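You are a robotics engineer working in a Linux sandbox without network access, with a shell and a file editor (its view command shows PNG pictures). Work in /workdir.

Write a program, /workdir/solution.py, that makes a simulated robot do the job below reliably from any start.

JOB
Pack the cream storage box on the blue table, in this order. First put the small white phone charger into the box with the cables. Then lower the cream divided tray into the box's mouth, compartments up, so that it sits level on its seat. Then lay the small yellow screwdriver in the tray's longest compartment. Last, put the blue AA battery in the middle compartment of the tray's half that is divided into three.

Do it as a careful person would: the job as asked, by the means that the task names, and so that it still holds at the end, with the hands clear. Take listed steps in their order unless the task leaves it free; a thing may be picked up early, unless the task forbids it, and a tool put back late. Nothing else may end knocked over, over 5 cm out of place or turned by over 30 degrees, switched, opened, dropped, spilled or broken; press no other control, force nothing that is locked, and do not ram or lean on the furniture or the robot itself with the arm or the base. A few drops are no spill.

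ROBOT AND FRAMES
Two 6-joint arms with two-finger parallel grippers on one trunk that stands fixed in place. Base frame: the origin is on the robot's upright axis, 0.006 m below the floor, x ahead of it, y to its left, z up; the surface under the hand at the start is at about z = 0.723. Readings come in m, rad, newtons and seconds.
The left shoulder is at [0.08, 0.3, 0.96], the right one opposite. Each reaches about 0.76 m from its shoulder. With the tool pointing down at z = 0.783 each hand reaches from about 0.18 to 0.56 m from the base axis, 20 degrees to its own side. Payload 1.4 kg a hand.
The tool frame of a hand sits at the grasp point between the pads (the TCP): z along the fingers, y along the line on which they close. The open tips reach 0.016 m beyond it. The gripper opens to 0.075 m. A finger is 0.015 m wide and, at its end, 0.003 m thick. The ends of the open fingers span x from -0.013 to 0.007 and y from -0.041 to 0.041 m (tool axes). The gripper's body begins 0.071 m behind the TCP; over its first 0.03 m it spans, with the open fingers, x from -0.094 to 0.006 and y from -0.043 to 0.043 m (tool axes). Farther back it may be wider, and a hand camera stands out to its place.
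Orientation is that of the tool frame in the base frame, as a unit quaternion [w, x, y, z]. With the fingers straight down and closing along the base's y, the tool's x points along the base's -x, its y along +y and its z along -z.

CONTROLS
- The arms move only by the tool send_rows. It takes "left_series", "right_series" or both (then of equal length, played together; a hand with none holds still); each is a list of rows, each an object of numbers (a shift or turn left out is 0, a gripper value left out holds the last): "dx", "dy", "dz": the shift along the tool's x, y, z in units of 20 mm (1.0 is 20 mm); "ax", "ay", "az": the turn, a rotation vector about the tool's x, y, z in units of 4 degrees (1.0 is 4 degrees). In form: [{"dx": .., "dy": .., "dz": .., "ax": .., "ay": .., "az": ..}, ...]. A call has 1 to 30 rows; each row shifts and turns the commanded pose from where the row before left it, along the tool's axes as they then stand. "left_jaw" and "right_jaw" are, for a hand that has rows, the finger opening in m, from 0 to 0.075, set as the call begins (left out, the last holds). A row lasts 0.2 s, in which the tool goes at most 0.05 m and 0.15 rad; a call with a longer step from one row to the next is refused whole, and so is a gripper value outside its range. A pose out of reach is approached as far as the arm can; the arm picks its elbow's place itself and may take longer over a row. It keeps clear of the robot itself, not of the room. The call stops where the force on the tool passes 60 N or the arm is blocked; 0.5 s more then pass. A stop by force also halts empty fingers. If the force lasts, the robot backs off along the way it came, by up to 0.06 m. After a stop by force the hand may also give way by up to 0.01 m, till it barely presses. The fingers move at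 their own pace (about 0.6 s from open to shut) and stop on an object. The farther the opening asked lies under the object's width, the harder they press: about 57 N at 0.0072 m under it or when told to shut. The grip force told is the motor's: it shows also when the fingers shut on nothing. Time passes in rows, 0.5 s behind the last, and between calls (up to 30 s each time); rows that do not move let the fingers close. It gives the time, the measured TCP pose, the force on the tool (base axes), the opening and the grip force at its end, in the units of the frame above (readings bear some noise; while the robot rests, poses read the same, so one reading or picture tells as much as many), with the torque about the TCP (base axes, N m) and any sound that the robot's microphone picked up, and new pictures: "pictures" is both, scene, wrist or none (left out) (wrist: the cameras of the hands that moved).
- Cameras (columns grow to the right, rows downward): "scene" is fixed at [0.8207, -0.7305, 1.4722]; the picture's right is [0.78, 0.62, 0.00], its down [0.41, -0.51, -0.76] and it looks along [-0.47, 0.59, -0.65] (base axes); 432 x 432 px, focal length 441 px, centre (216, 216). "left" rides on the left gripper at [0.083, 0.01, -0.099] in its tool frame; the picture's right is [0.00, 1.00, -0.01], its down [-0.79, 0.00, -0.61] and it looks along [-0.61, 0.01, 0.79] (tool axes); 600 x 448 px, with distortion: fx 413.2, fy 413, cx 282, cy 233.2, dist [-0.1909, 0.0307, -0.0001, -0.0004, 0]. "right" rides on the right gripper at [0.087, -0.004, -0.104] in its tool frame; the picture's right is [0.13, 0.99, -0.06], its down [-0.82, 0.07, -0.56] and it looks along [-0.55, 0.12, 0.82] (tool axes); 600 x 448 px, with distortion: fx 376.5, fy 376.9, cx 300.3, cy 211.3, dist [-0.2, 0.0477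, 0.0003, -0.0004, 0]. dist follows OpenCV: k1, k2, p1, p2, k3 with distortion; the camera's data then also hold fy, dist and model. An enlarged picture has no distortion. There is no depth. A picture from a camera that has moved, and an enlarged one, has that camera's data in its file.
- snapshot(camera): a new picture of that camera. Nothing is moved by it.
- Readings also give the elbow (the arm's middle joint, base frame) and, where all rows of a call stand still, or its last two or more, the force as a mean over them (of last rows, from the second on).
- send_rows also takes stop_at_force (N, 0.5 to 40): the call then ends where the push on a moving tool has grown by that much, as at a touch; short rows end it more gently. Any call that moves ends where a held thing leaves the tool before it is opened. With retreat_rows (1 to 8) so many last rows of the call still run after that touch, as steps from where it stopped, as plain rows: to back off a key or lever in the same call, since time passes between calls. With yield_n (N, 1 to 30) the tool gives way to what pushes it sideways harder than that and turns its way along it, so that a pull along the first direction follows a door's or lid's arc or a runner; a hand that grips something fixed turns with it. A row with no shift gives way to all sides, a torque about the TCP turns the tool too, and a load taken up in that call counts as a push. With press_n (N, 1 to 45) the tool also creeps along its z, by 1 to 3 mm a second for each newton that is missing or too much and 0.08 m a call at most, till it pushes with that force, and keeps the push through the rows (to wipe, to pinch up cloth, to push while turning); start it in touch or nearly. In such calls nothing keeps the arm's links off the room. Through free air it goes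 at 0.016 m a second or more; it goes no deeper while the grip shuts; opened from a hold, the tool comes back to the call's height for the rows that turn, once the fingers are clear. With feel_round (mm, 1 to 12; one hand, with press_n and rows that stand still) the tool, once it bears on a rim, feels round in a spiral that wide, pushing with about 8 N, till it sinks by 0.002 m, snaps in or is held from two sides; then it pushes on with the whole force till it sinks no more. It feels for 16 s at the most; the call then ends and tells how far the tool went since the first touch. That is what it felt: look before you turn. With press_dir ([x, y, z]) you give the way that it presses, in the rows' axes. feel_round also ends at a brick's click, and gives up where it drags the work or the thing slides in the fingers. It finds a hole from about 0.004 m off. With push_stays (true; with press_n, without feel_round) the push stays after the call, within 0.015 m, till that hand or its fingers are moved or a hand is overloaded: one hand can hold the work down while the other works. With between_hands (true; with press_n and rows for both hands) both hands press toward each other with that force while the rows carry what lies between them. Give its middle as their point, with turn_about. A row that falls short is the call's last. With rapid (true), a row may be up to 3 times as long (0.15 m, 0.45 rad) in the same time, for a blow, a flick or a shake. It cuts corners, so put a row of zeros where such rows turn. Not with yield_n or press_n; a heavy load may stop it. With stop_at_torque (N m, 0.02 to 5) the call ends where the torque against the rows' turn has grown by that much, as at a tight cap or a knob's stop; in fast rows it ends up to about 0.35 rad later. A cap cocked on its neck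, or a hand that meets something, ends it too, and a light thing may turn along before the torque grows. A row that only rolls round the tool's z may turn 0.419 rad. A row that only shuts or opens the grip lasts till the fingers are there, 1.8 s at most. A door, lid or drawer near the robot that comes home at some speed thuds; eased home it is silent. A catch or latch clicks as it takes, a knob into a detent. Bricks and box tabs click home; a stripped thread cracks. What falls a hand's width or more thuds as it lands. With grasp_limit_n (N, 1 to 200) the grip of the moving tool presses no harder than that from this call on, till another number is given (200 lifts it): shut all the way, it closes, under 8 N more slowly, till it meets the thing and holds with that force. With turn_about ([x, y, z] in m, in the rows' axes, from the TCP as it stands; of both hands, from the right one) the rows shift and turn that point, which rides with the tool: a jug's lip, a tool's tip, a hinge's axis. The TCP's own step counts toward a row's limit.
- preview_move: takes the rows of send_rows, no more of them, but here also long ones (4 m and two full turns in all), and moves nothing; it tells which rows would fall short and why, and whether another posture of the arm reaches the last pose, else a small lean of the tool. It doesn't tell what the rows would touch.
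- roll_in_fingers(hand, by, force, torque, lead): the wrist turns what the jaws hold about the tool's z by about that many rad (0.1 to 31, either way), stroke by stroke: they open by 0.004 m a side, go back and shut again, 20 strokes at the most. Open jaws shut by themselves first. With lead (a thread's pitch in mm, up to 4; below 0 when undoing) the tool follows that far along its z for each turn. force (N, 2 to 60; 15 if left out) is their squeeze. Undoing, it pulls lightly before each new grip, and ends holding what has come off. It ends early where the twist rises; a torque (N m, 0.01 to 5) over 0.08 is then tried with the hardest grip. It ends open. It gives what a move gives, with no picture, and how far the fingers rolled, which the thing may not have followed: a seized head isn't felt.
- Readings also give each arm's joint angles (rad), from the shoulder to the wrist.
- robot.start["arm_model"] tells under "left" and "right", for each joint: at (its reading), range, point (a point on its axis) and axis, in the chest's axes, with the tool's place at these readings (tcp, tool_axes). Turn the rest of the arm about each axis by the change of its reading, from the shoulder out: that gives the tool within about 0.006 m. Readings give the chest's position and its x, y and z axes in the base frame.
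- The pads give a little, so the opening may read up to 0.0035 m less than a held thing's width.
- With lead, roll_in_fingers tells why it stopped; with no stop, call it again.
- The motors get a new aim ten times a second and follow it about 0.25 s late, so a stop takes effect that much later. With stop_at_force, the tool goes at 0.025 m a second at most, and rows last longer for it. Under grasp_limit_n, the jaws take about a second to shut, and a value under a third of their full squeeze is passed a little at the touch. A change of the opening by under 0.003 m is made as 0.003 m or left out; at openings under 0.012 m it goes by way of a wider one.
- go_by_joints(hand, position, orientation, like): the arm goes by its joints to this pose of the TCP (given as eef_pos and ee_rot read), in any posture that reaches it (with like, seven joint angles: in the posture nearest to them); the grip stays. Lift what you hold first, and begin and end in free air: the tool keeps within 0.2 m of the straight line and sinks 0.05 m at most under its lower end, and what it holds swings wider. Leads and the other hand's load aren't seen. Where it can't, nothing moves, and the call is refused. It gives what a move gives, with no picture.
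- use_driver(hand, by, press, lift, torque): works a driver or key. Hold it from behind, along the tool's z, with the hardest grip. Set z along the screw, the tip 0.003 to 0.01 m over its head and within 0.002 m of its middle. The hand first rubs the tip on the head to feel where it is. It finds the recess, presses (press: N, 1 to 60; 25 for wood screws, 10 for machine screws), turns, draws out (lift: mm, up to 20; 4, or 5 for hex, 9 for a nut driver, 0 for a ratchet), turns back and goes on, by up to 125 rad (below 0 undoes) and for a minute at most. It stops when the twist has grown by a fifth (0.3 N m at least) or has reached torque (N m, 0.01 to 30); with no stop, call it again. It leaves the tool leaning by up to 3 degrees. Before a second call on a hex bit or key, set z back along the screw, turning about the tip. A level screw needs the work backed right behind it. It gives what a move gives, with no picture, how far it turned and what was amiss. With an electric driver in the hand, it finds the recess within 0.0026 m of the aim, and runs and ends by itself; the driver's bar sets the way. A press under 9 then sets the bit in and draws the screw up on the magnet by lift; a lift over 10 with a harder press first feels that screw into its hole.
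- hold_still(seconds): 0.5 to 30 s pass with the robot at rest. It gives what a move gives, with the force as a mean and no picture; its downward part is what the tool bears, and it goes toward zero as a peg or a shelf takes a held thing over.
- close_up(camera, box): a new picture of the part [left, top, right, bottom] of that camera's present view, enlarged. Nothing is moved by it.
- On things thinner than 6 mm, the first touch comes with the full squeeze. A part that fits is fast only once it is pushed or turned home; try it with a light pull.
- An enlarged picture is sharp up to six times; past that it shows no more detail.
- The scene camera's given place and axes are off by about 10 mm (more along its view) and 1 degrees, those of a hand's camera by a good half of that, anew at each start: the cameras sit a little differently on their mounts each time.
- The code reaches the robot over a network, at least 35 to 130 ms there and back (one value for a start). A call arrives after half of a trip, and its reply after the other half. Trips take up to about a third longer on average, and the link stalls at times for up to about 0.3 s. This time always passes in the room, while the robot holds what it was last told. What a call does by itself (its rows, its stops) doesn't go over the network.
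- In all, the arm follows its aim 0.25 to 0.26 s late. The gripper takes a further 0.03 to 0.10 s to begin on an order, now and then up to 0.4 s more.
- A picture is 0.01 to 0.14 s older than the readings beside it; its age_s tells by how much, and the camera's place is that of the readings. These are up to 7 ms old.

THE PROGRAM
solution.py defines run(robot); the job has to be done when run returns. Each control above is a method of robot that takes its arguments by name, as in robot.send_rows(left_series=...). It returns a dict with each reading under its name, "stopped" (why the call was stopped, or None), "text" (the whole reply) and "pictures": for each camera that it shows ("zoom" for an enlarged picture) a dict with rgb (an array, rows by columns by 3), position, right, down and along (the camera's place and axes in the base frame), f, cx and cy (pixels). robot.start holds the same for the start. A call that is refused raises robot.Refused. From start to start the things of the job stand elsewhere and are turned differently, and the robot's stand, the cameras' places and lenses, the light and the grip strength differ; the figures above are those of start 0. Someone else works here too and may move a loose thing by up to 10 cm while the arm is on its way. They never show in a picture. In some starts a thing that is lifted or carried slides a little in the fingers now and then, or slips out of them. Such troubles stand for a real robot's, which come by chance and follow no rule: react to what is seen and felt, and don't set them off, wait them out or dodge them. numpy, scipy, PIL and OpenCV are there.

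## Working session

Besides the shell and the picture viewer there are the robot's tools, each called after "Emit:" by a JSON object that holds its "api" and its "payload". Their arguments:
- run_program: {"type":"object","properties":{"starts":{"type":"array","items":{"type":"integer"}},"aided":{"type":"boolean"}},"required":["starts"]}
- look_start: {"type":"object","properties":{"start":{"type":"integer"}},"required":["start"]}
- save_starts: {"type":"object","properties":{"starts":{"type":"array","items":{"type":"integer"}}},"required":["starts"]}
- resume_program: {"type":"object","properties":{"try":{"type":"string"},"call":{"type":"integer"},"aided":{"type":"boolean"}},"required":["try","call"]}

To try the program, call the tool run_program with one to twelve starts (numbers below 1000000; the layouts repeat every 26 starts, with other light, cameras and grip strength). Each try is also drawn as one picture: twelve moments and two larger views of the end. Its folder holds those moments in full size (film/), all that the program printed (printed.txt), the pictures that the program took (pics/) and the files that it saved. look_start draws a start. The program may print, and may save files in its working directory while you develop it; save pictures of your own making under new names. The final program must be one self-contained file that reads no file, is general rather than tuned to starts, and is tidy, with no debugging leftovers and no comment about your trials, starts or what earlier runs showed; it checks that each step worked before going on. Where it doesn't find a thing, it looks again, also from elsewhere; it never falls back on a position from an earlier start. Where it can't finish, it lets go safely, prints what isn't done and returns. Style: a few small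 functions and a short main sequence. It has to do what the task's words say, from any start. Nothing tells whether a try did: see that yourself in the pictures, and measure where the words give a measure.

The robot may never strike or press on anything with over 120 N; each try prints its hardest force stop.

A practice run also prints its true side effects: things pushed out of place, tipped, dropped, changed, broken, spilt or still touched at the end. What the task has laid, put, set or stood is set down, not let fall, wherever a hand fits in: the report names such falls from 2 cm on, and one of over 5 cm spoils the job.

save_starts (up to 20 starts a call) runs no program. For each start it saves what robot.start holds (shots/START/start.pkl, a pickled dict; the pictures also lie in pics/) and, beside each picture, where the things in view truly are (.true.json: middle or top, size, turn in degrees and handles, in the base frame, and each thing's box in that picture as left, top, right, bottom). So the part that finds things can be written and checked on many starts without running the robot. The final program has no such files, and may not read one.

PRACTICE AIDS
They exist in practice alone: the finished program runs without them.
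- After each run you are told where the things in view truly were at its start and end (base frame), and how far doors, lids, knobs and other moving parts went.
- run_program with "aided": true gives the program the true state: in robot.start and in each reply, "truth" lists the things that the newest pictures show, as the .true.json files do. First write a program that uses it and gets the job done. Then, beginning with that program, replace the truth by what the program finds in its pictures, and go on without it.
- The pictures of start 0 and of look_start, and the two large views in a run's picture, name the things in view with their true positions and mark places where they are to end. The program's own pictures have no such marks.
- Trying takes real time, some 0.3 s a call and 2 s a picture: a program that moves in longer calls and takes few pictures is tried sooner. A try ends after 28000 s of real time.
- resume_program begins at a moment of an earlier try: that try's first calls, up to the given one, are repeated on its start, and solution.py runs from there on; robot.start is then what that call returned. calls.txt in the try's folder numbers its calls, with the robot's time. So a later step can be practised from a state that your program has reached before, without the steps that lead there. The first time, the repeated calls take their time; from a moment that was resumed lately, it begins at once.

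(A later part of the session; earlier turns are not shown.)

Emit:
{"api": "run_program", "payload": {"starts": [12,13,14,15,16,17], "aided": true}}

```text
start 12: the program ran to its end; ended at 368 s after 201 calls; force stops 0; side effects: none; picture: runs/011_start12/film.png
truly, at the start (base frame, m): phone charger middle [0.515, -0.277, 0.798], turned 61.0 degrees; divided tray middle [0.588, 0.272, 0.808], turned -16.0 degrees; tray seat in the storage box's mouth top [0.567, -0.071, 0.916], turned -3.0 degrees; small screwdriver middle [0.718, -0.341, 0.793], turned 63.0 degrees; long tray compartment top [0.609, 0.222, 0.79], turned -16.0 degrees; aa battery middle [0.615, -0.265, 0.795], turned -120.0 degrees; middle tray compartment top [0.608, 0.31, 0.79], turned -16.0 degrees; hot air blower middle [0.57, 0.012, 0.851], turned -4.0 degrees; blower cord middle [0.589, 0.017, 0.855]; coiled cable jack middle [0.501, -0.082, 0.873], turned 15.0 degrees; storage box middle [0.567, -0.071, 0.87], turned -3.0 degrees; coiled black cable middle [0.54, -0.084, 0.872]; thin black cable middle [0.534, -0.101, 0.86]; monitor power adapter middle [0.52, -0.109, 0.84], turned 89.0 degrees; grey cable middle [0.519, -0.159, 0.855]; black audio cable middle [0.528, -0.163, 0.862]
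truly, at the end (base frame, m): divided tray middle [0.568, -0.069, 0.937], turned -93.0 degrees; tray seat in the storage box's mouth top [0.567, -0.071, 0.916], turned -3.0 degrees; small screwdriver middle [0.804, -0.441, 0.793], turned 165.0 degrees; long tray compartment top [0.525, -0.101, 0.919], turned -93.0 degrees; aa battery middle [0.615, -0.265, 0.795], turned -120.0 degrees; middle tray compartment top [0.609, -0.079, 0.919], turned -93.0 degrees
truly, parts that move: blower switch slides from 0 (shut) to 9 (open) mm: -0 at the start, -0 to -0 on the way, -0 at the end
Setback: the right arm was stopped: stopped in row 3 (right hand): the held thing left the tool; the commanded pose is now the measured one
Setback: the screwdriver is out of reach
Setback: the screwdriver is out of reach
Setback: the screwdriver is out of reach
Setback: the screwdriver is out of reach
Setback: the screwdriver is out of reach
Setback: the screwdriver is out of reach
Not done: lay the screwdriver in the tray; put the battery in the tray
cpu 44 looks 53

start 13: the program ran to its end; ended at 307 s after 174 calls; force stops 0; side effects: none; picture: runs/011_start13/film.png
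truly, at the start (base frame, m): phone charger middle [0.414, -0.308, 0.731], turned -178.0 degrees; divided tray middle [0.396, 0.345, 0.74], turned -81.0 degrees; tray seat in the storage box's mouth top [0.465, 0.021, 0.84], turned -9.0 degrees; small screwdriver middle [0.595, -0.276, 0.726], turned -22.0 degrees; long tray compartment top [0.362, 0.308, 0.723], turned -81.0 degrees; aa battery middle [0.483, -0.341, 0.727], turned 60.0 degrees; middle tray compartment top [0.435, 0.344, 0.723], turned -81.0 degrees; blower cord middle [0.492, 0.098, 0.796]; hot air blower middle [0.477, 0.095, 0.783], turned -4.0 degrees; black audio cable middle [0.42, -0.062, 0.791]; grey cable middle [0.412, -0.058, 0.783]; laptop power adapter middle [0.486, -0.035, 0.798], turned -99.0 degrees; coiled cable jack middle [0.403, 0.016, 0.8], turned 9.0 degrees; blower plug middle [0.513, 0.044, 0.786], turned 137.0 degrees; first audio cable jack middle [0.433, -0.017, 0.798], turned -70.0 degrees; storage box middle [0.465, 0.021, 0.798], turned -9.0 degrees
truly, at the end (base frame, m): divided tray middle [0.464, 0.022, 0.86], turned 81.0 degrees; tray seat in the storage box's mouth top [0.465, 0.021, 0.84], turned -9.0 degrees; small screwdriver middle [0.515, 0.052, 0.849], turned 103.0 degrees; long tray compartment top [0.507, 0.048, 0.843], turned 81.0 degrees; aa battery middle [0.427, 0.043, 0.85], turned 112.0 degrees; middle tray compartment top [0.426, 0.036, 0.843], turned 81.0 degrees
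truly, parts that move: blower switch slides from 0 (shut) to 9 (open) mm: -0 at the start, -0 to -0 on the way, -0 at the end; left lid latch turns from 0 (shut) to 100 (open) degrees: 0.2 at the start, 0.2 to 0.2 on the way, 0.2 at the end; lid carry handle turns from 0 (shut) to 180 (open) degrees: -0 at the start, -0 to -0 on the way, -0 at the end
The box is packed.
cpu 29 looks 32

start 14: the program ran to its end; ended at 321 s after 189 calls; force stops 0; side effects: none; picture: runs/011_start14/film.png
truly, at the start (base frame, m): phone charger middle [0.387, -0.201, 0.718], turned 63.0 degrees; divided tray middle [0.397, 0.312, 0.726], turned -139.0 degrees; tray seat in the storage box's mouth top [0.445, 0.035, 0.825], turned 0.0 degrees; small screwdriver middle [0.465, -0.335, 0.713], turned 86.0 degrees; long tray compartment top [0.348, 0.32, 0.71], turned -139.0 degrees; aa battery middle [0.461, -0.252, 0.714], turned 167.0 degrees; middle tray compartment top [0.416, 0.278, 0.71], turned -139.0 degrees; blower cord middle [0.46, 0.114, 0.782]; hot air blower middle [0.446, 0.109, 0.769], turned 5.0 degrees; black audio cable middle [0.414, -0.051, 0.777]; grey cable middle [0.406, -0.048, 0.769]; blower plug middle [0.488, 0.065, 0.772], turned 144.0 degrees; modem middle [0.434, 0.068, 0.726], turned 90.0 degrees; storage box middle [0.445, 0.035, 0.783], turned 0.0 degrees; coiled black cable middle [0.42, 0.022, 0.785]; storage box lid middle [0.655, 0.327, 0.731], turned -87.0 degrees
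truly, at the end (base frame, m): divided tray middle [0.444, 0.037, 0.844], turned 90.0 degrees; tray seat in the storage box's mouth top [0.445, 0.035, 0.825], turned 0.0 degrees; small screwdriver middle [0.483, 0.062, 0.834], turned 108.0 degrees; long tray compartment top [0.482, 0.068, 0.828], turned 90.0 degrees; aa battery middle [0.406, 0.038, 0.834], turned -71.0 degrees; middle tray compartment top [0.406, 0.044, 0.828], turned 90.0 degrees
truly, parts that move: blower switch slides from 0 (shut) to 9 (open) mm: -0 at the start, -0 to -0 on the way, -0 at the end
The box is packed.
cpu 37 looks 41

start 15: the program ran to its end; ended at 292 s after 169 calls; force stops 0; side effects: none; picture: runs/011_start15/film.png
truly, at the start (base frame, m): phone charger middle [0.354, -0.27, 0.738], turned -168.0 degrees; divided tray middle [0.472, 0.303, 0.747], turned -27.0 degrees; tray seat in the storage box's mouth top [0.441, -0.077, 0.848], turned 0.0 degrees; small screwdriver middle [0.417, -0.363, 0.734], turned -1.0 degrees; long tray compartment top [0.483, 0.254, 0.731], turned -27.0 degrees; aa battery middle [0.511, -0.41, 0.735], turned -7.0 degrees; middle tray compartment top [0.497, 0.334, 0.731], turned -27.0 degrees; coiled cable USB plug middle [0.376, -0.167, 0.799], turned -165.0 degrees; black audio cable middle [0.409, -0.166, 0.798]; grey cable middle [0.401, -0.163, 0.791]; first audio cable jack middle [0.416, -0.12, 0.806], turned -61.0 degrees; laptop power adapter middle [0.471, -0.129, 0.806], turned -91.0 degrees; thin black cable middle [0.412, -0.107, 0.796]; monitor power adapter middle [0.399, -0.115, 0.777], turned 91.0 degrees; router power adapter middle [0.46, -0.117, 0.777], turned 91.0 degrees; coiled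 cable jack middle [0.381, -0.091, 0.808], turned 17.0 degrees
truly, at the end (base frame, m): divided tray middle [0.44, -0.077, 0.868], turned -90.0 degrees; tray seat in the storage box's mouth top [0.441, -0.077, 0.848], turned 0.0 degrees; small screwdriver middle [0.406, -0.108, 0.857], turned 92.0 degrees; long tray compartment top [0.401, -0.109, 0.851], turned -90.0 degrees; aa battery middle [0.475, -0.078, 0.858], turned -64.0 degrees; middle tray compartment top [0.479, -0.085, 0.851], turned -90.0 degrees
truly, parts that move: blower switch slides from 0 (shut) to 9 (open) mm: -0 at the start, -0 to -0 on the way, -0 at the end; left lid latch turns from 0 (shut) to 100 (open) degrees: 0.1 at the start, 0.1 to 0.1 on the way, 0.1 at the end; lid carry handle turns from 0 (shut) to 180 (open) degrees: -0 at the start, -0 to -0 on the way, -0 at the end
The box is packed.
cpu 32 looks 34

start 16: the program ran to its end; ended at 304 s after 167 calls; force stops 0; side effects: none; picture: runs/011_start16/film.png
truly, at the start (base frame, m): phone charger middle [0.309, -0.316, 0.714], turned -52.0 degrees; divided tray middle [0.491, 0.225, 0.723], turned 82.0 degrees; tray seat in the storage box's mouth top [0.427, -0.095, 0.819], turned 4.0 degrees; small screwdriver middle [0.447, -0.318, 0.71], turned -65.0 degrees; long tray compartment top [0.532, 0.251, 0.707], turned 82.0 degrees; aa battery middle [0.313, -0.379, 0.711], turned 117.0 degrees; middle tray compartment top [0.455, 0.237, 0.707], turned 82.0 degrees; black audio cable middle [0.404, -0.181, 0.772]; first audio cable jack middle [0.406, -0.137, 0.779], turned -56.0 degrees; thin cable jack middle [0.435, -0.142, 0.77], turned -169.0 degrees; laptop power adapter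 middle [0.46, -0.142, 0.779], turned -86.0 degrees; thin black cable middle [0.402, -0.125, 0.769]; monitor power adapter middle [0.39, -0.134, 0.751], turned 96.0 degrees; coiled cable jack middle [0.371, -0.112, 0.781], turned 22.0 degrees; coiled black cable middle [0.405, -0.109, 0.78]; router power adapter middle [0.448, -0.131, 0.751], turned 95.0 degrees
truly, at the end (base frame, m): divided tray middle [0.426, -0.094, 0.838], turned 94.0 degrees; tray seat in the storage box's mouth top [0.427, -0.095, 0.819], turned 4.0 degrees; small screwdriver middle [0.466, -0.059, 0.828], turned -101.0 degrees; long tray compartment top [0.461, -0.06, 0.822], turned 94.0 degrees; aa battery middle [0.392, -0.094, 0.828], turned -67.0 degrees; middle tray compartment top [0.388, -0.089, 0.822], turned 94.0 degrees
truly, parts that move: blower switch slides from 0 (shut) to 8 (open) mm: -0 at the start, -0 to -0 on the way, -0 at the end; left lid latch turns from 0 (shut) to 100 (open) degrees: 0.2 at the start, 0.2 to 0.2 on the way, 0.2 at the end; lid carry handle turns from 0 (shut) to 180 (open) degrees: -0 at the start, -0 to -0 on the way, -0 at the end; right lid latch turns from 0 (shut) to 100 (open) degrees: 95 at the start, 95 to 95 on the way, 95 at the end; blower fan turns from 0 (shut) to 360 (open) degrees: -0 at the start, -0 to -0 on the way, -0 at the end
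The box is packed.
cpu 32 looks 37

start 17: the program ran to its end; ended at 289 s after 167 calls; force stops 0; side effects: none; picture: runs/011_start17/film.png
truly, at the start (base frame, m): phone charger middle [0.314, -0.407, 0.739], turned -42.0 degrees; divided tray middle [0.464, 0.229, 0.748], turned 5.0 degrees; tray seat in the storage box's mouth top [0.466, -0.136, 0.847], turned 175.0 degrees; small screwdriver middle [0.465, -0.379, 0.734], turned -174.0 degrees; long tray compartment top [0.499, 0.194, 0.731], turned 5.0 degrees; aa battery middle [0.327, -0.316, 0.736], turned 173.0 degrees; middle tray compartment top [0.468, 0.268, 0.731], turned 5.0 degrees; blower cord middle [0.444, -0.214, 0.805]; blower plug middle [0.42, -0.162, 0.794], turned -40.0 degrees; hot air blower middle [0.459, -0.211, 0.791], turned 179.0 degrees; storage box middle [0.466, -0.136, 0.805], turned 175.0 degrees; coiled black cable middle [0.492, -0.125, 0.807]; laptop power adapter middle [0.441, -0.083, 0.806], turned 84.0 degrees; router power adapter middle [0.451, -0.096, 0.777], turned -94.0 degrees; thin cable jack middle [0.466, -0.087, 0.797], turned 1.0 degrees; black audio cable middle [0.505, -0.052, 0.798]
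truly, at the end (base frame, m): divided tray middle [0.465, -0.135, 0.867], turned 85.0 degrees; tray seat in the storage box's mouth top [0.466, -0.136, 0.847], turned 175.0 degrees; small screwdriver middle [0.519, -0.104, 0.856], turned -84.0 degrees; long tray compartment top [0.506, -0.107, 0.851], turned 85.0 degrees; aa battery middle [0.434, -0.128, 0.858], turned -87.0 degrees; middle tray compartment top [0.427, -0.124, 0.851], turned 85.0 degrees; storage box middle [0.466, -0.136, 0.805], turned 175.0 degrees
truly, parts that move: left lid latch turns from 0 (shut) to 100 (open) degrees: 0.2 at the start, 0.2 to 0.2 on the way, 0.2 at the end; blower switch slides from 0 (shut) to 9 (open) mm: -0 at the start, -0 to -0 on the way, -0 at the end; blower fan turns from 0 (shut) to 360 (open) degrees: -0 at the start, -0 to -0 on the way, -0 at the end; lid carry handle turns from 0 (shut) to 180 (open) degrees: -0 at the start, -0 to -0 on the way, -0 at the end; right lid latch turns from 0 (shut) to 100 (open) degrees: 86.8 at the start, 86.8 to 86.8 on the way, 86.8 at the end
The box is packed.
cpu 31 looks 33
```

```bash
cd /workdir; python sm.py '011*' | cut -c1-700; i=$(python lv.py 011_start12 | grep -m1 setback | cut -d' ' -f1); python lv.py 011_start12 $((i-42)):$((i+8)) m | grep -v place | cut -c1-130
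```

```text
011_start12 s1.043/1.052/true1.040 b3.1 c1.0 46Gct38c5 c2.5 c1.5 z787 <76box q0.97/0.26> probe2 probe-29 c0.4 121Gt[-42 -28 -17 h90 t45]c6 <138tray q0.96/0.18> L85:13/1 L62:7/2 L58:6/0 L61:2/0 L45:5/0 L38:8/2 L38:5/2 L38:7/2 SEAT0..43 202Gt[-42 -35 -17 h90 t45]c7 <221tray q0.69/0.26> L74:9/3 L69:6/1 L60:2/0 L46:1/0 L24:2/0 SEAT-0..2 s4.8 s4.0 s1.2 303Gst30c5 s1.2 z788 s1.1 **322 the right arm was stopped: stopped in row 3 (right hand): the held thing left the tool; the commanded pose is now the measured one** s0.7 329Gsc150 **330 the screwdriver is out of reach** s0.7 335Gsc150 **336 the screwdriver is out of reach** s0.8 341Gsc150 **342 the screwdriver is out of reach** s0.7 347Gsc150 **348
011_start13 s0.963/0.964/true0.972 c1.2 b1.4 42Gct0c0 c1.2 s0.8 z720 c2.9 probe-1 probe-24 c-0.9 113Gt[3 0 -14 h-0 t5]c0 L92:14/1 L75:14/3 L60:3/0 L47:2/0 L34:3/1 SEAT-0..1 s0.7 182Gst12c1 s0.5 z719 s0.7 s-1.3 b1.6 236Gbt0c0 b1.7 z718 b2.3 b-0.1 | maxlag 16@221 | charger top-seat -20 tilt 9
011_start14 s0.953/0.944/true0.952 c4.0 s0.7 b1.1 c1.1 44Gct12c0 c1.1 z710 c1.4 <69box q0.97/0.27> <73box q0.95/0.23> probe5 probe-21 c0.4 119Gt[3 0 -13 h180 t5]c0 L94:20/2 L81:3/0 L61:13/3 L51:1/1 L43:3/4 L58:3/2 L23:1/0 SEAT0..1 s0.8 203Gst0c0 s1.1 z705 s0.6 s-1.7 b1.3 257Gbt0c0 b1.6 z706 b3.5 <281tray q0.59/0.47> <289tray q0.68/0.48> b-0.9 | maxlag 23@287 | charger top-seat -24 tilt 63
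011_start15 s0.969/0.970/true0.972 s0.7 b1.3 c0.8 46Gct12c1 c1.2 z728 c2.3 probe-5 probe-23 c-0.5 113Gt[-39 -25 -14 h90 t25]c3 L93:21/2 L67:16/1 L91:6/2 L67:1/1 L50:1/1 L24:2/0 SEAT-0..2 s0.8 187Gst0c0 s0.6 z726 s0.5 <211tray q0.77/0.65> s-1.7 b1.1 235Gbt0c0 b1.1 z728 b2.9 b0.6 | maxlag 17@144 | charger top-seat -19 tilt 9
011_start16 s0.934/0.936/true0.932 s0.7 b1.2 c4.1 c2.5 61Gct0c0 c1.0 z701 c1.1 probe-20 c-0.4 116Gt[2 0 -13 h180 t30]c2 L97:5/1 L76:3/0 L58:2/1 L48:1/0 L30:2/1 SEAT-1..2 s0.8 184Gst28c3 s2.5 z700 s0.9 s-1.6 b1.2 232Gbt0c0 b2.0 z701 b2.3 b-0.1 | maxlag 16@268 | charger top-seat -18 tilt 16
011_start17 s0.967/0.970/true0.964 c1.2 s0.8 b1.0 41Gct0c0 c1.0 49Gct0c0 c0.8 z727 c1.2 probe2 probe-27 c-0.5 114Gt[55 25 -14 h-90 t35]c5 <143tray q0.77/0.69> L79:15/9 L74:3/0 L66:1/1 L51:1/1 L32:2/0 SEAT-3..-1 s0.9 182Gst0c0 s0.6 z728 s0.8 <205tray q0.75/0.49> s-1.4 b1.0 229Gbt0c0 b1.4 z726 b1.6 b-0.9 | maxlag 19@103 | charger top-seat -20 tilt 13
  screwdriver 16.2[702 -156 793 y20 t0.0]
281 r 10r [318 -173 988 h115 t28] lag [-2.3  0.4 -1.2] 1.0 o75.0 t308  
282 r 1r [318 -173 988 h115 t28] lag [-2.4  0.2 -1.3] 1.0 o75.0 t309  
283 LOOK r [318 -173 988 h115 t28]  screwdriver 16.0[297 -28 793 y-18 t0.0]
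285 r 11r [379 -483 988 h67 t28] lag [-3.  -1.8  0.4] 0.7 o75.0 t312  
286 r 1r [379 -483 988 h67 t28] lag [-3.  -1.8  0.4] 0.7 o75.0 t312  
287 LOOK r [379 -483 988 h67 t28]  screwdriver 
289 r 15r [470 -103 1131 h126 t40] lag [-0.9 -1.7  3.8] 0.6 o75.0 t316  
290 r 1r [469 -102 1130 h126 t40] lag [-1.4 -1.2  3.2] 0.6 o75.0 t317  
291 LOOK r [469 -102 1130 h126 t40]  screwdriver 15.3[626 -228 793 y26 t0.0]
293 r 16r [386 -373 977 h45 t5] lag [ 1.2 -0.8 -0.9] 0.8 o75.0 t321  
294 r 1r [386 -373 977 h45 t5] lag [ 1.2 -0.8 -0.9] 0.8 o75.0 t322  
295 LOOK r [386 -373 977 h45 t5]  screwdriver 4.0[694 -380 793 y62 t0.0]
297 r 6r [499 -302 970 h64 t21] lag [-4.6 -1.1  3.8] 0.4 o75.0 t324  
298 r 1r [499 -302 969 h64 t21] lag [-4.6 -1.1  3.7] 0.5 o75.0 t325  
299 LOOK r [499 -302 969 h64 t21]  screwdriver 1.2[700 -369 793 y62 t0.0]
303 grasp screwdriver [695 -369 812 h-118 t30] 4.744
304 r 30r [659 -348 977 h-101 t30] lag [-2.  -0.1  5.1] 0.9 o75.0 t332  
305 r 10r [695 -371 881 h-118 t31] lag [ 0.4 -1.7  8.4] 0.9 o75.0 t335  
306 r 1r [695 -371 881 h-118 t31] lag [ 0.4 -1.7  8.4] 0.9 o75.0 t336  
307 LOOK r [695 -371 881 h-118 t31]  screwdriver 1.2[709 -368 793 y62 t0.0]
309 r 1r [704 -370 879 h-118 t31] lag [-0.5 -2.3  6.7] 0.8 o75.0 t337  
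310 r 5r [704 -369 842 h-118 t30] lag [-0.3 -3.4  8.6] 0.8 o38.1 t338  
311 r 1r [705 -368 839 h-118 t31] lag [ 0.8 -3.7 11.1] 1.2 o38.1 t339  
312 r 1r [704 -367 829 h-118 t30] lag [ 0.6 -3.1  7.4] 0.9 o38.1 t340  
313 r 1r [705 -367 827 h-118 t30] lag [ 1.5 -2.5 11.7] 0.8 o38.1 t341  
314 r 1r [704 -367 820 h-118 t30] lag [ 1.6 -1.9 10.6] 0.5 o38.1 t342  
315 r 1r [704 -368 814 h-118 t30] lag [ 1.5 -2.  10. ] 0.6 o38.1 t343  
316 r 1r [705 -368 813 h-118 t31] lag [ 2.7 -2.  15.1] 1.1 o38.1 t343  
317 touch 0.7876 0.7874
318 r 1r [705 -368 812 h-118 t31] lag [ 2.8 -2.2 14.9] 1.0 o38.1 t344  
319 LOOK r [705 -368 812 h-118 t31]  screwdriver 1.1[709 -366 793 y62 t0.0]
321 r 4r [710 -369 816 h-119 t33] lag [0. 0. 0.] 0.0 o0.0 t345 stopped in row 3 (right hand): the held thing left the tool; the co
322 setback the right arm was stopped: stopped in row 3 (right hand): the held thing left the tool; the commanded pose is now the 
323 r 4r [711 -370 818 h-119 t33] lag [ 1.5 -0.8  1.3] 0.3 o20.0 t347  
324 r 5r [709 -370 863 h-119 t32] lag [ -2.6   0.1 -14.8] 1.3 o20.0 t348  
325 r 5r [639 -384 972 h-126 t36] lag [ 2.3 -0.4 -9.9] 0.6 o74.6 t350  
326 r 1r [639 -384 972 h-126 t36] lag [ 2.3 -0.5 -9.7] 0.6 o74.6 t351  
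327 LOOK r [639 -384 972 h-126 t36]  screwdriver 0.7[834 -460 793 y166 t0.0]
329 grasp screwdriver None 150
```

```bash
cd /workdir && wc -l parts/* && cat parts/p1_base.py parts/p2_kin.py
```

```text
  111 parts/p1_base.py
   45 parts/p2_kin.py
   71 parts/p3_view.py
  102 parts/p4_model.py
  114 parts/p4b_things.py
   73 parts/p5_room.py
  174 parts/p6_arm.py
  131 parts/p7_look.py
  312 parts/p8_job.py
   73 parts/x_collect.py
   57 parts/x_exp.py
   23 parts/x_rec.py
 1286 total
"""Packs the storage box: charger in, tray on its seat, screwdriver and battery in the tray."""
import functools
import itertools

import cv2
import numpy as np
from numpy.linalg import inv, norm
from scipy import ndimage
from scipy.optimize import least_squares
from scipy.spatial.transform import Rotation

UP = np.array([0.0, 0.0, 1.0])


class Setback(Exception):
    """A step has not gone as planned."""


# ---------------------------------------------------------------- poses (4 x 4 matrices, singly or in stacks)

def pose(position=(0, 0, 0), rotation=np.eye(3)):
    out = np.zeros(np.broadcast_shapes(np.shape(position)[:-1], np.shape(rotation)[:-2]) + (4, 4))
    out[..., :3, :3], out[..., :3, 3], out[..., 3, 3] = rotation, position, 1
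    return out


def turn(axis, angle):
    i, j = {"x": (1, 2), "y": (2, 0), "z": (0, 1)}[axis]
    out = pose(np.zeros(np.shape(angle) + (3,)))
    out[..., i, i] = out[..., j, j] = np.cos(angle)
    out[..., j, i], out[..., i, j] = np.sin(angle), -np.sin(angle)
    return out


def vector(*parts):
    return np.stack(np.broadcast_arrays(*parts), -1).astype(float)


def twist(step):
    return pose(step[:3], Rotation.from_rotvec(step[3:]).as_matrix())


def rotvec(frame):
    return Rotation.from_matrix(frame[..., :3, :3]).as_rotvec()


def steps_between(poses):
    """Shift and rotation vector from each pose to the next, in its own axes."""
    steps = inv(poses[:-1]) @ poses[1:]
    return np.c_[steps[:, :3, 3], rotvec(steps)]


def line(start, end):
    step = steps_between(np.array([start, end]))[0]
    return np.array([start @ twist(share * step) for share in np.linspace(0.1, 1, 10)])


def apart(first, second):
    """Distance and angle between two poses."""
    return norm(steps_between(np.array([first, second])).reshape(2, 3), axis=1)


def apply(frame, points):
    moved = np.asarray(points, float) @ np.swapaxes(frame[..., :3, :3], -1, -2)
    return moved + (frame[..., :3, 3] if np.ndim(points) == 1 else frame[..., None, :3, 3])


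def shifted(frame, offset):
    return pose(offset) @ frame


def raised(frame, height):
    return shifted(frame, vector(0, 0, height))


def yaw_of(frame):
    return np.arctan2(frame[..., 1, 0], frame[..., 0, 0])


def tilt_of(frame):
    return np.arccos(np.clip(frame[..., 2, 2], -1, 1))


def levelled(frame):
    return pose(frame[:3, 3]) @ turn("z", yaw_of(frame))


def wrap(angle, period=2 * np.pi):
    return (angle + period / 2) % period - period / 2


def tool_pose(position, heading, lean=0.0, side=0.0):
    """Fingers down, the camera looking along the heading; lean tips them forward, side to the left."""
    return pose(position) @ turn("z", heading) @ turn("x", side) @ turn("y", np.pi - lean)


def shortfall(value, wanted):
    return np.maximum(wanted - value, 0)


def best_of(cost, low, high, count=2500):
    """Minimises a cost of rows of parameters by sampling ever closer round the best rows."""
    random = np.random.default_rng(0)
    pool = random.uniform(low, high, (count, len(low)))
    for spread in (0.12, 0.08, 0.05, 0.03, 0.015, 0.008):
        elite = pool[np.argsort(cost(*pool.T))[:max(count // 100, 4)]]
        near = np.repeat(elite, 20, axis=0)
        pool = np.r_[elite, np.clip(near + random.normal(0, spread, near.shape) * np.subtract(high, low), low, high)]
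    costs = cost(*pool.T)
    return pool[costs.argmin()], costs.min()


# ---------------------------------------------------------------- arm kinematics

UPPER_ARM, FOREARM, FOREARM_BEND, WRIST_LINK, SHOULDER_OFFSET = 0.264, 0.2522, 0.2402, 0.0741, 0.02
WRIST_IN_TOOL = np.array([-0.0443, 0.0, -0.166])
JOINT_LOW = np.array([-2.4, -1.2, 0.36, -1.515, -1.5, -2.04])
JOINT_HIGH = np.array([2.4, 2.0, 2.8, 1.515, 1.5, 2.04])


def joints_for(root, tool):
    """Swing, shoulder, elbow, wrist pitch, wrist yaw and roll; past full stretch the elbow leaves its range."""
    x, y, z = np.moveaxis(apply(tool, WRIST_IN_TOOL) - root, -1, 0)
    swing = np.arctan2(y, x)
    local = turn("z", -swing) @ tool
    lean, side = np.arctan2(local[..., 0, 2], -local[..., 2, 2]), np.arcsin(np.clip(local[..., 1, 2], -1, 1))
    roll = yaw_of(turn("y", -np.pi) @ turn("x", -side) @ turn("y", lean) @ local)
    out, rise = np.hypot(x, y) - SHOULDER_OFFSET - WRIST_LINK * np.sin(lean), z + WRIST_LINK * np.cos(lean)
    cosine = (out ** 2 + rise ** 2 - UPPER_ARM ** 2 - FOREARM ** 2) / (2 * UPPER_ARM * FOREARM)
    bend = np.arccos(np.clip(cosine, -1, 1)) - 2 * shortfall(1, cosine)
    shoulder = np.arctan2(out, rise) - np.arctan2(FOREARM * np.sin(bend), UPPER_ARM + FOREARM * np.cos(bend))
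    elbow = bend + FOREARM_BEND
    return vector(swing, shoulder, elbow, np.pi - lean - shoulder - elbow, side, roll)


def chain_for(root, joints):
    """The tool pose for these joints, and the places of the forearm's middle and the two wrist motors."""
    swing, shoulder, elbow, pitch, side, roll = np.moveaxis(joints, -1, 0)
    upper = pose(root) @ turn("z", swing) @ pose([SHOULDER_OFFSET, 0, 0]) @ turn("y", shoulder)
    fore = upper @ pose(UPPER_ARM * UP) @ turn("y", elbow - FOREARM_BEND) @ pose(FOREARM * UP)
    wrist = fore @ turn("y", pitch + FOREARM_BEND) @ pose(WRIST_LINK * UP)
    places = np.stack([apply(fore, -FOREARM / 2 * UP), fore[..., :3, 3], apply(wrist, [-0.06, 0, 0])], -2)
    return wrist @ turn("x", -side) @ turn("z", roll) @ pose(-WRIST_IN_TOOL), places


def within_limits(joints):
    """The nearest joints that the arm can take; an overstretched arm keeps its direction."""
    excess = shortfall(joints[..., 2:3], JOINT_LOW[2])
    return np.clip(joints + excess * [0, -0.49, 1, -0.51, 0, 0], JOINT_LOW, JOINT_HIGH)


def strain(joints):
    """A cost that is small near a joint's limit and large past it."""
    slack = np.minimum(joints - JOINT_LOW, JOINT_HIGH - joints) * [1, 1, 0.3, 1, 1, 1]
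    return (60 * shortfall(slack, 0.13) ** 2 + 200 * shortfall(slack, 0.01)).sum(-1)
```

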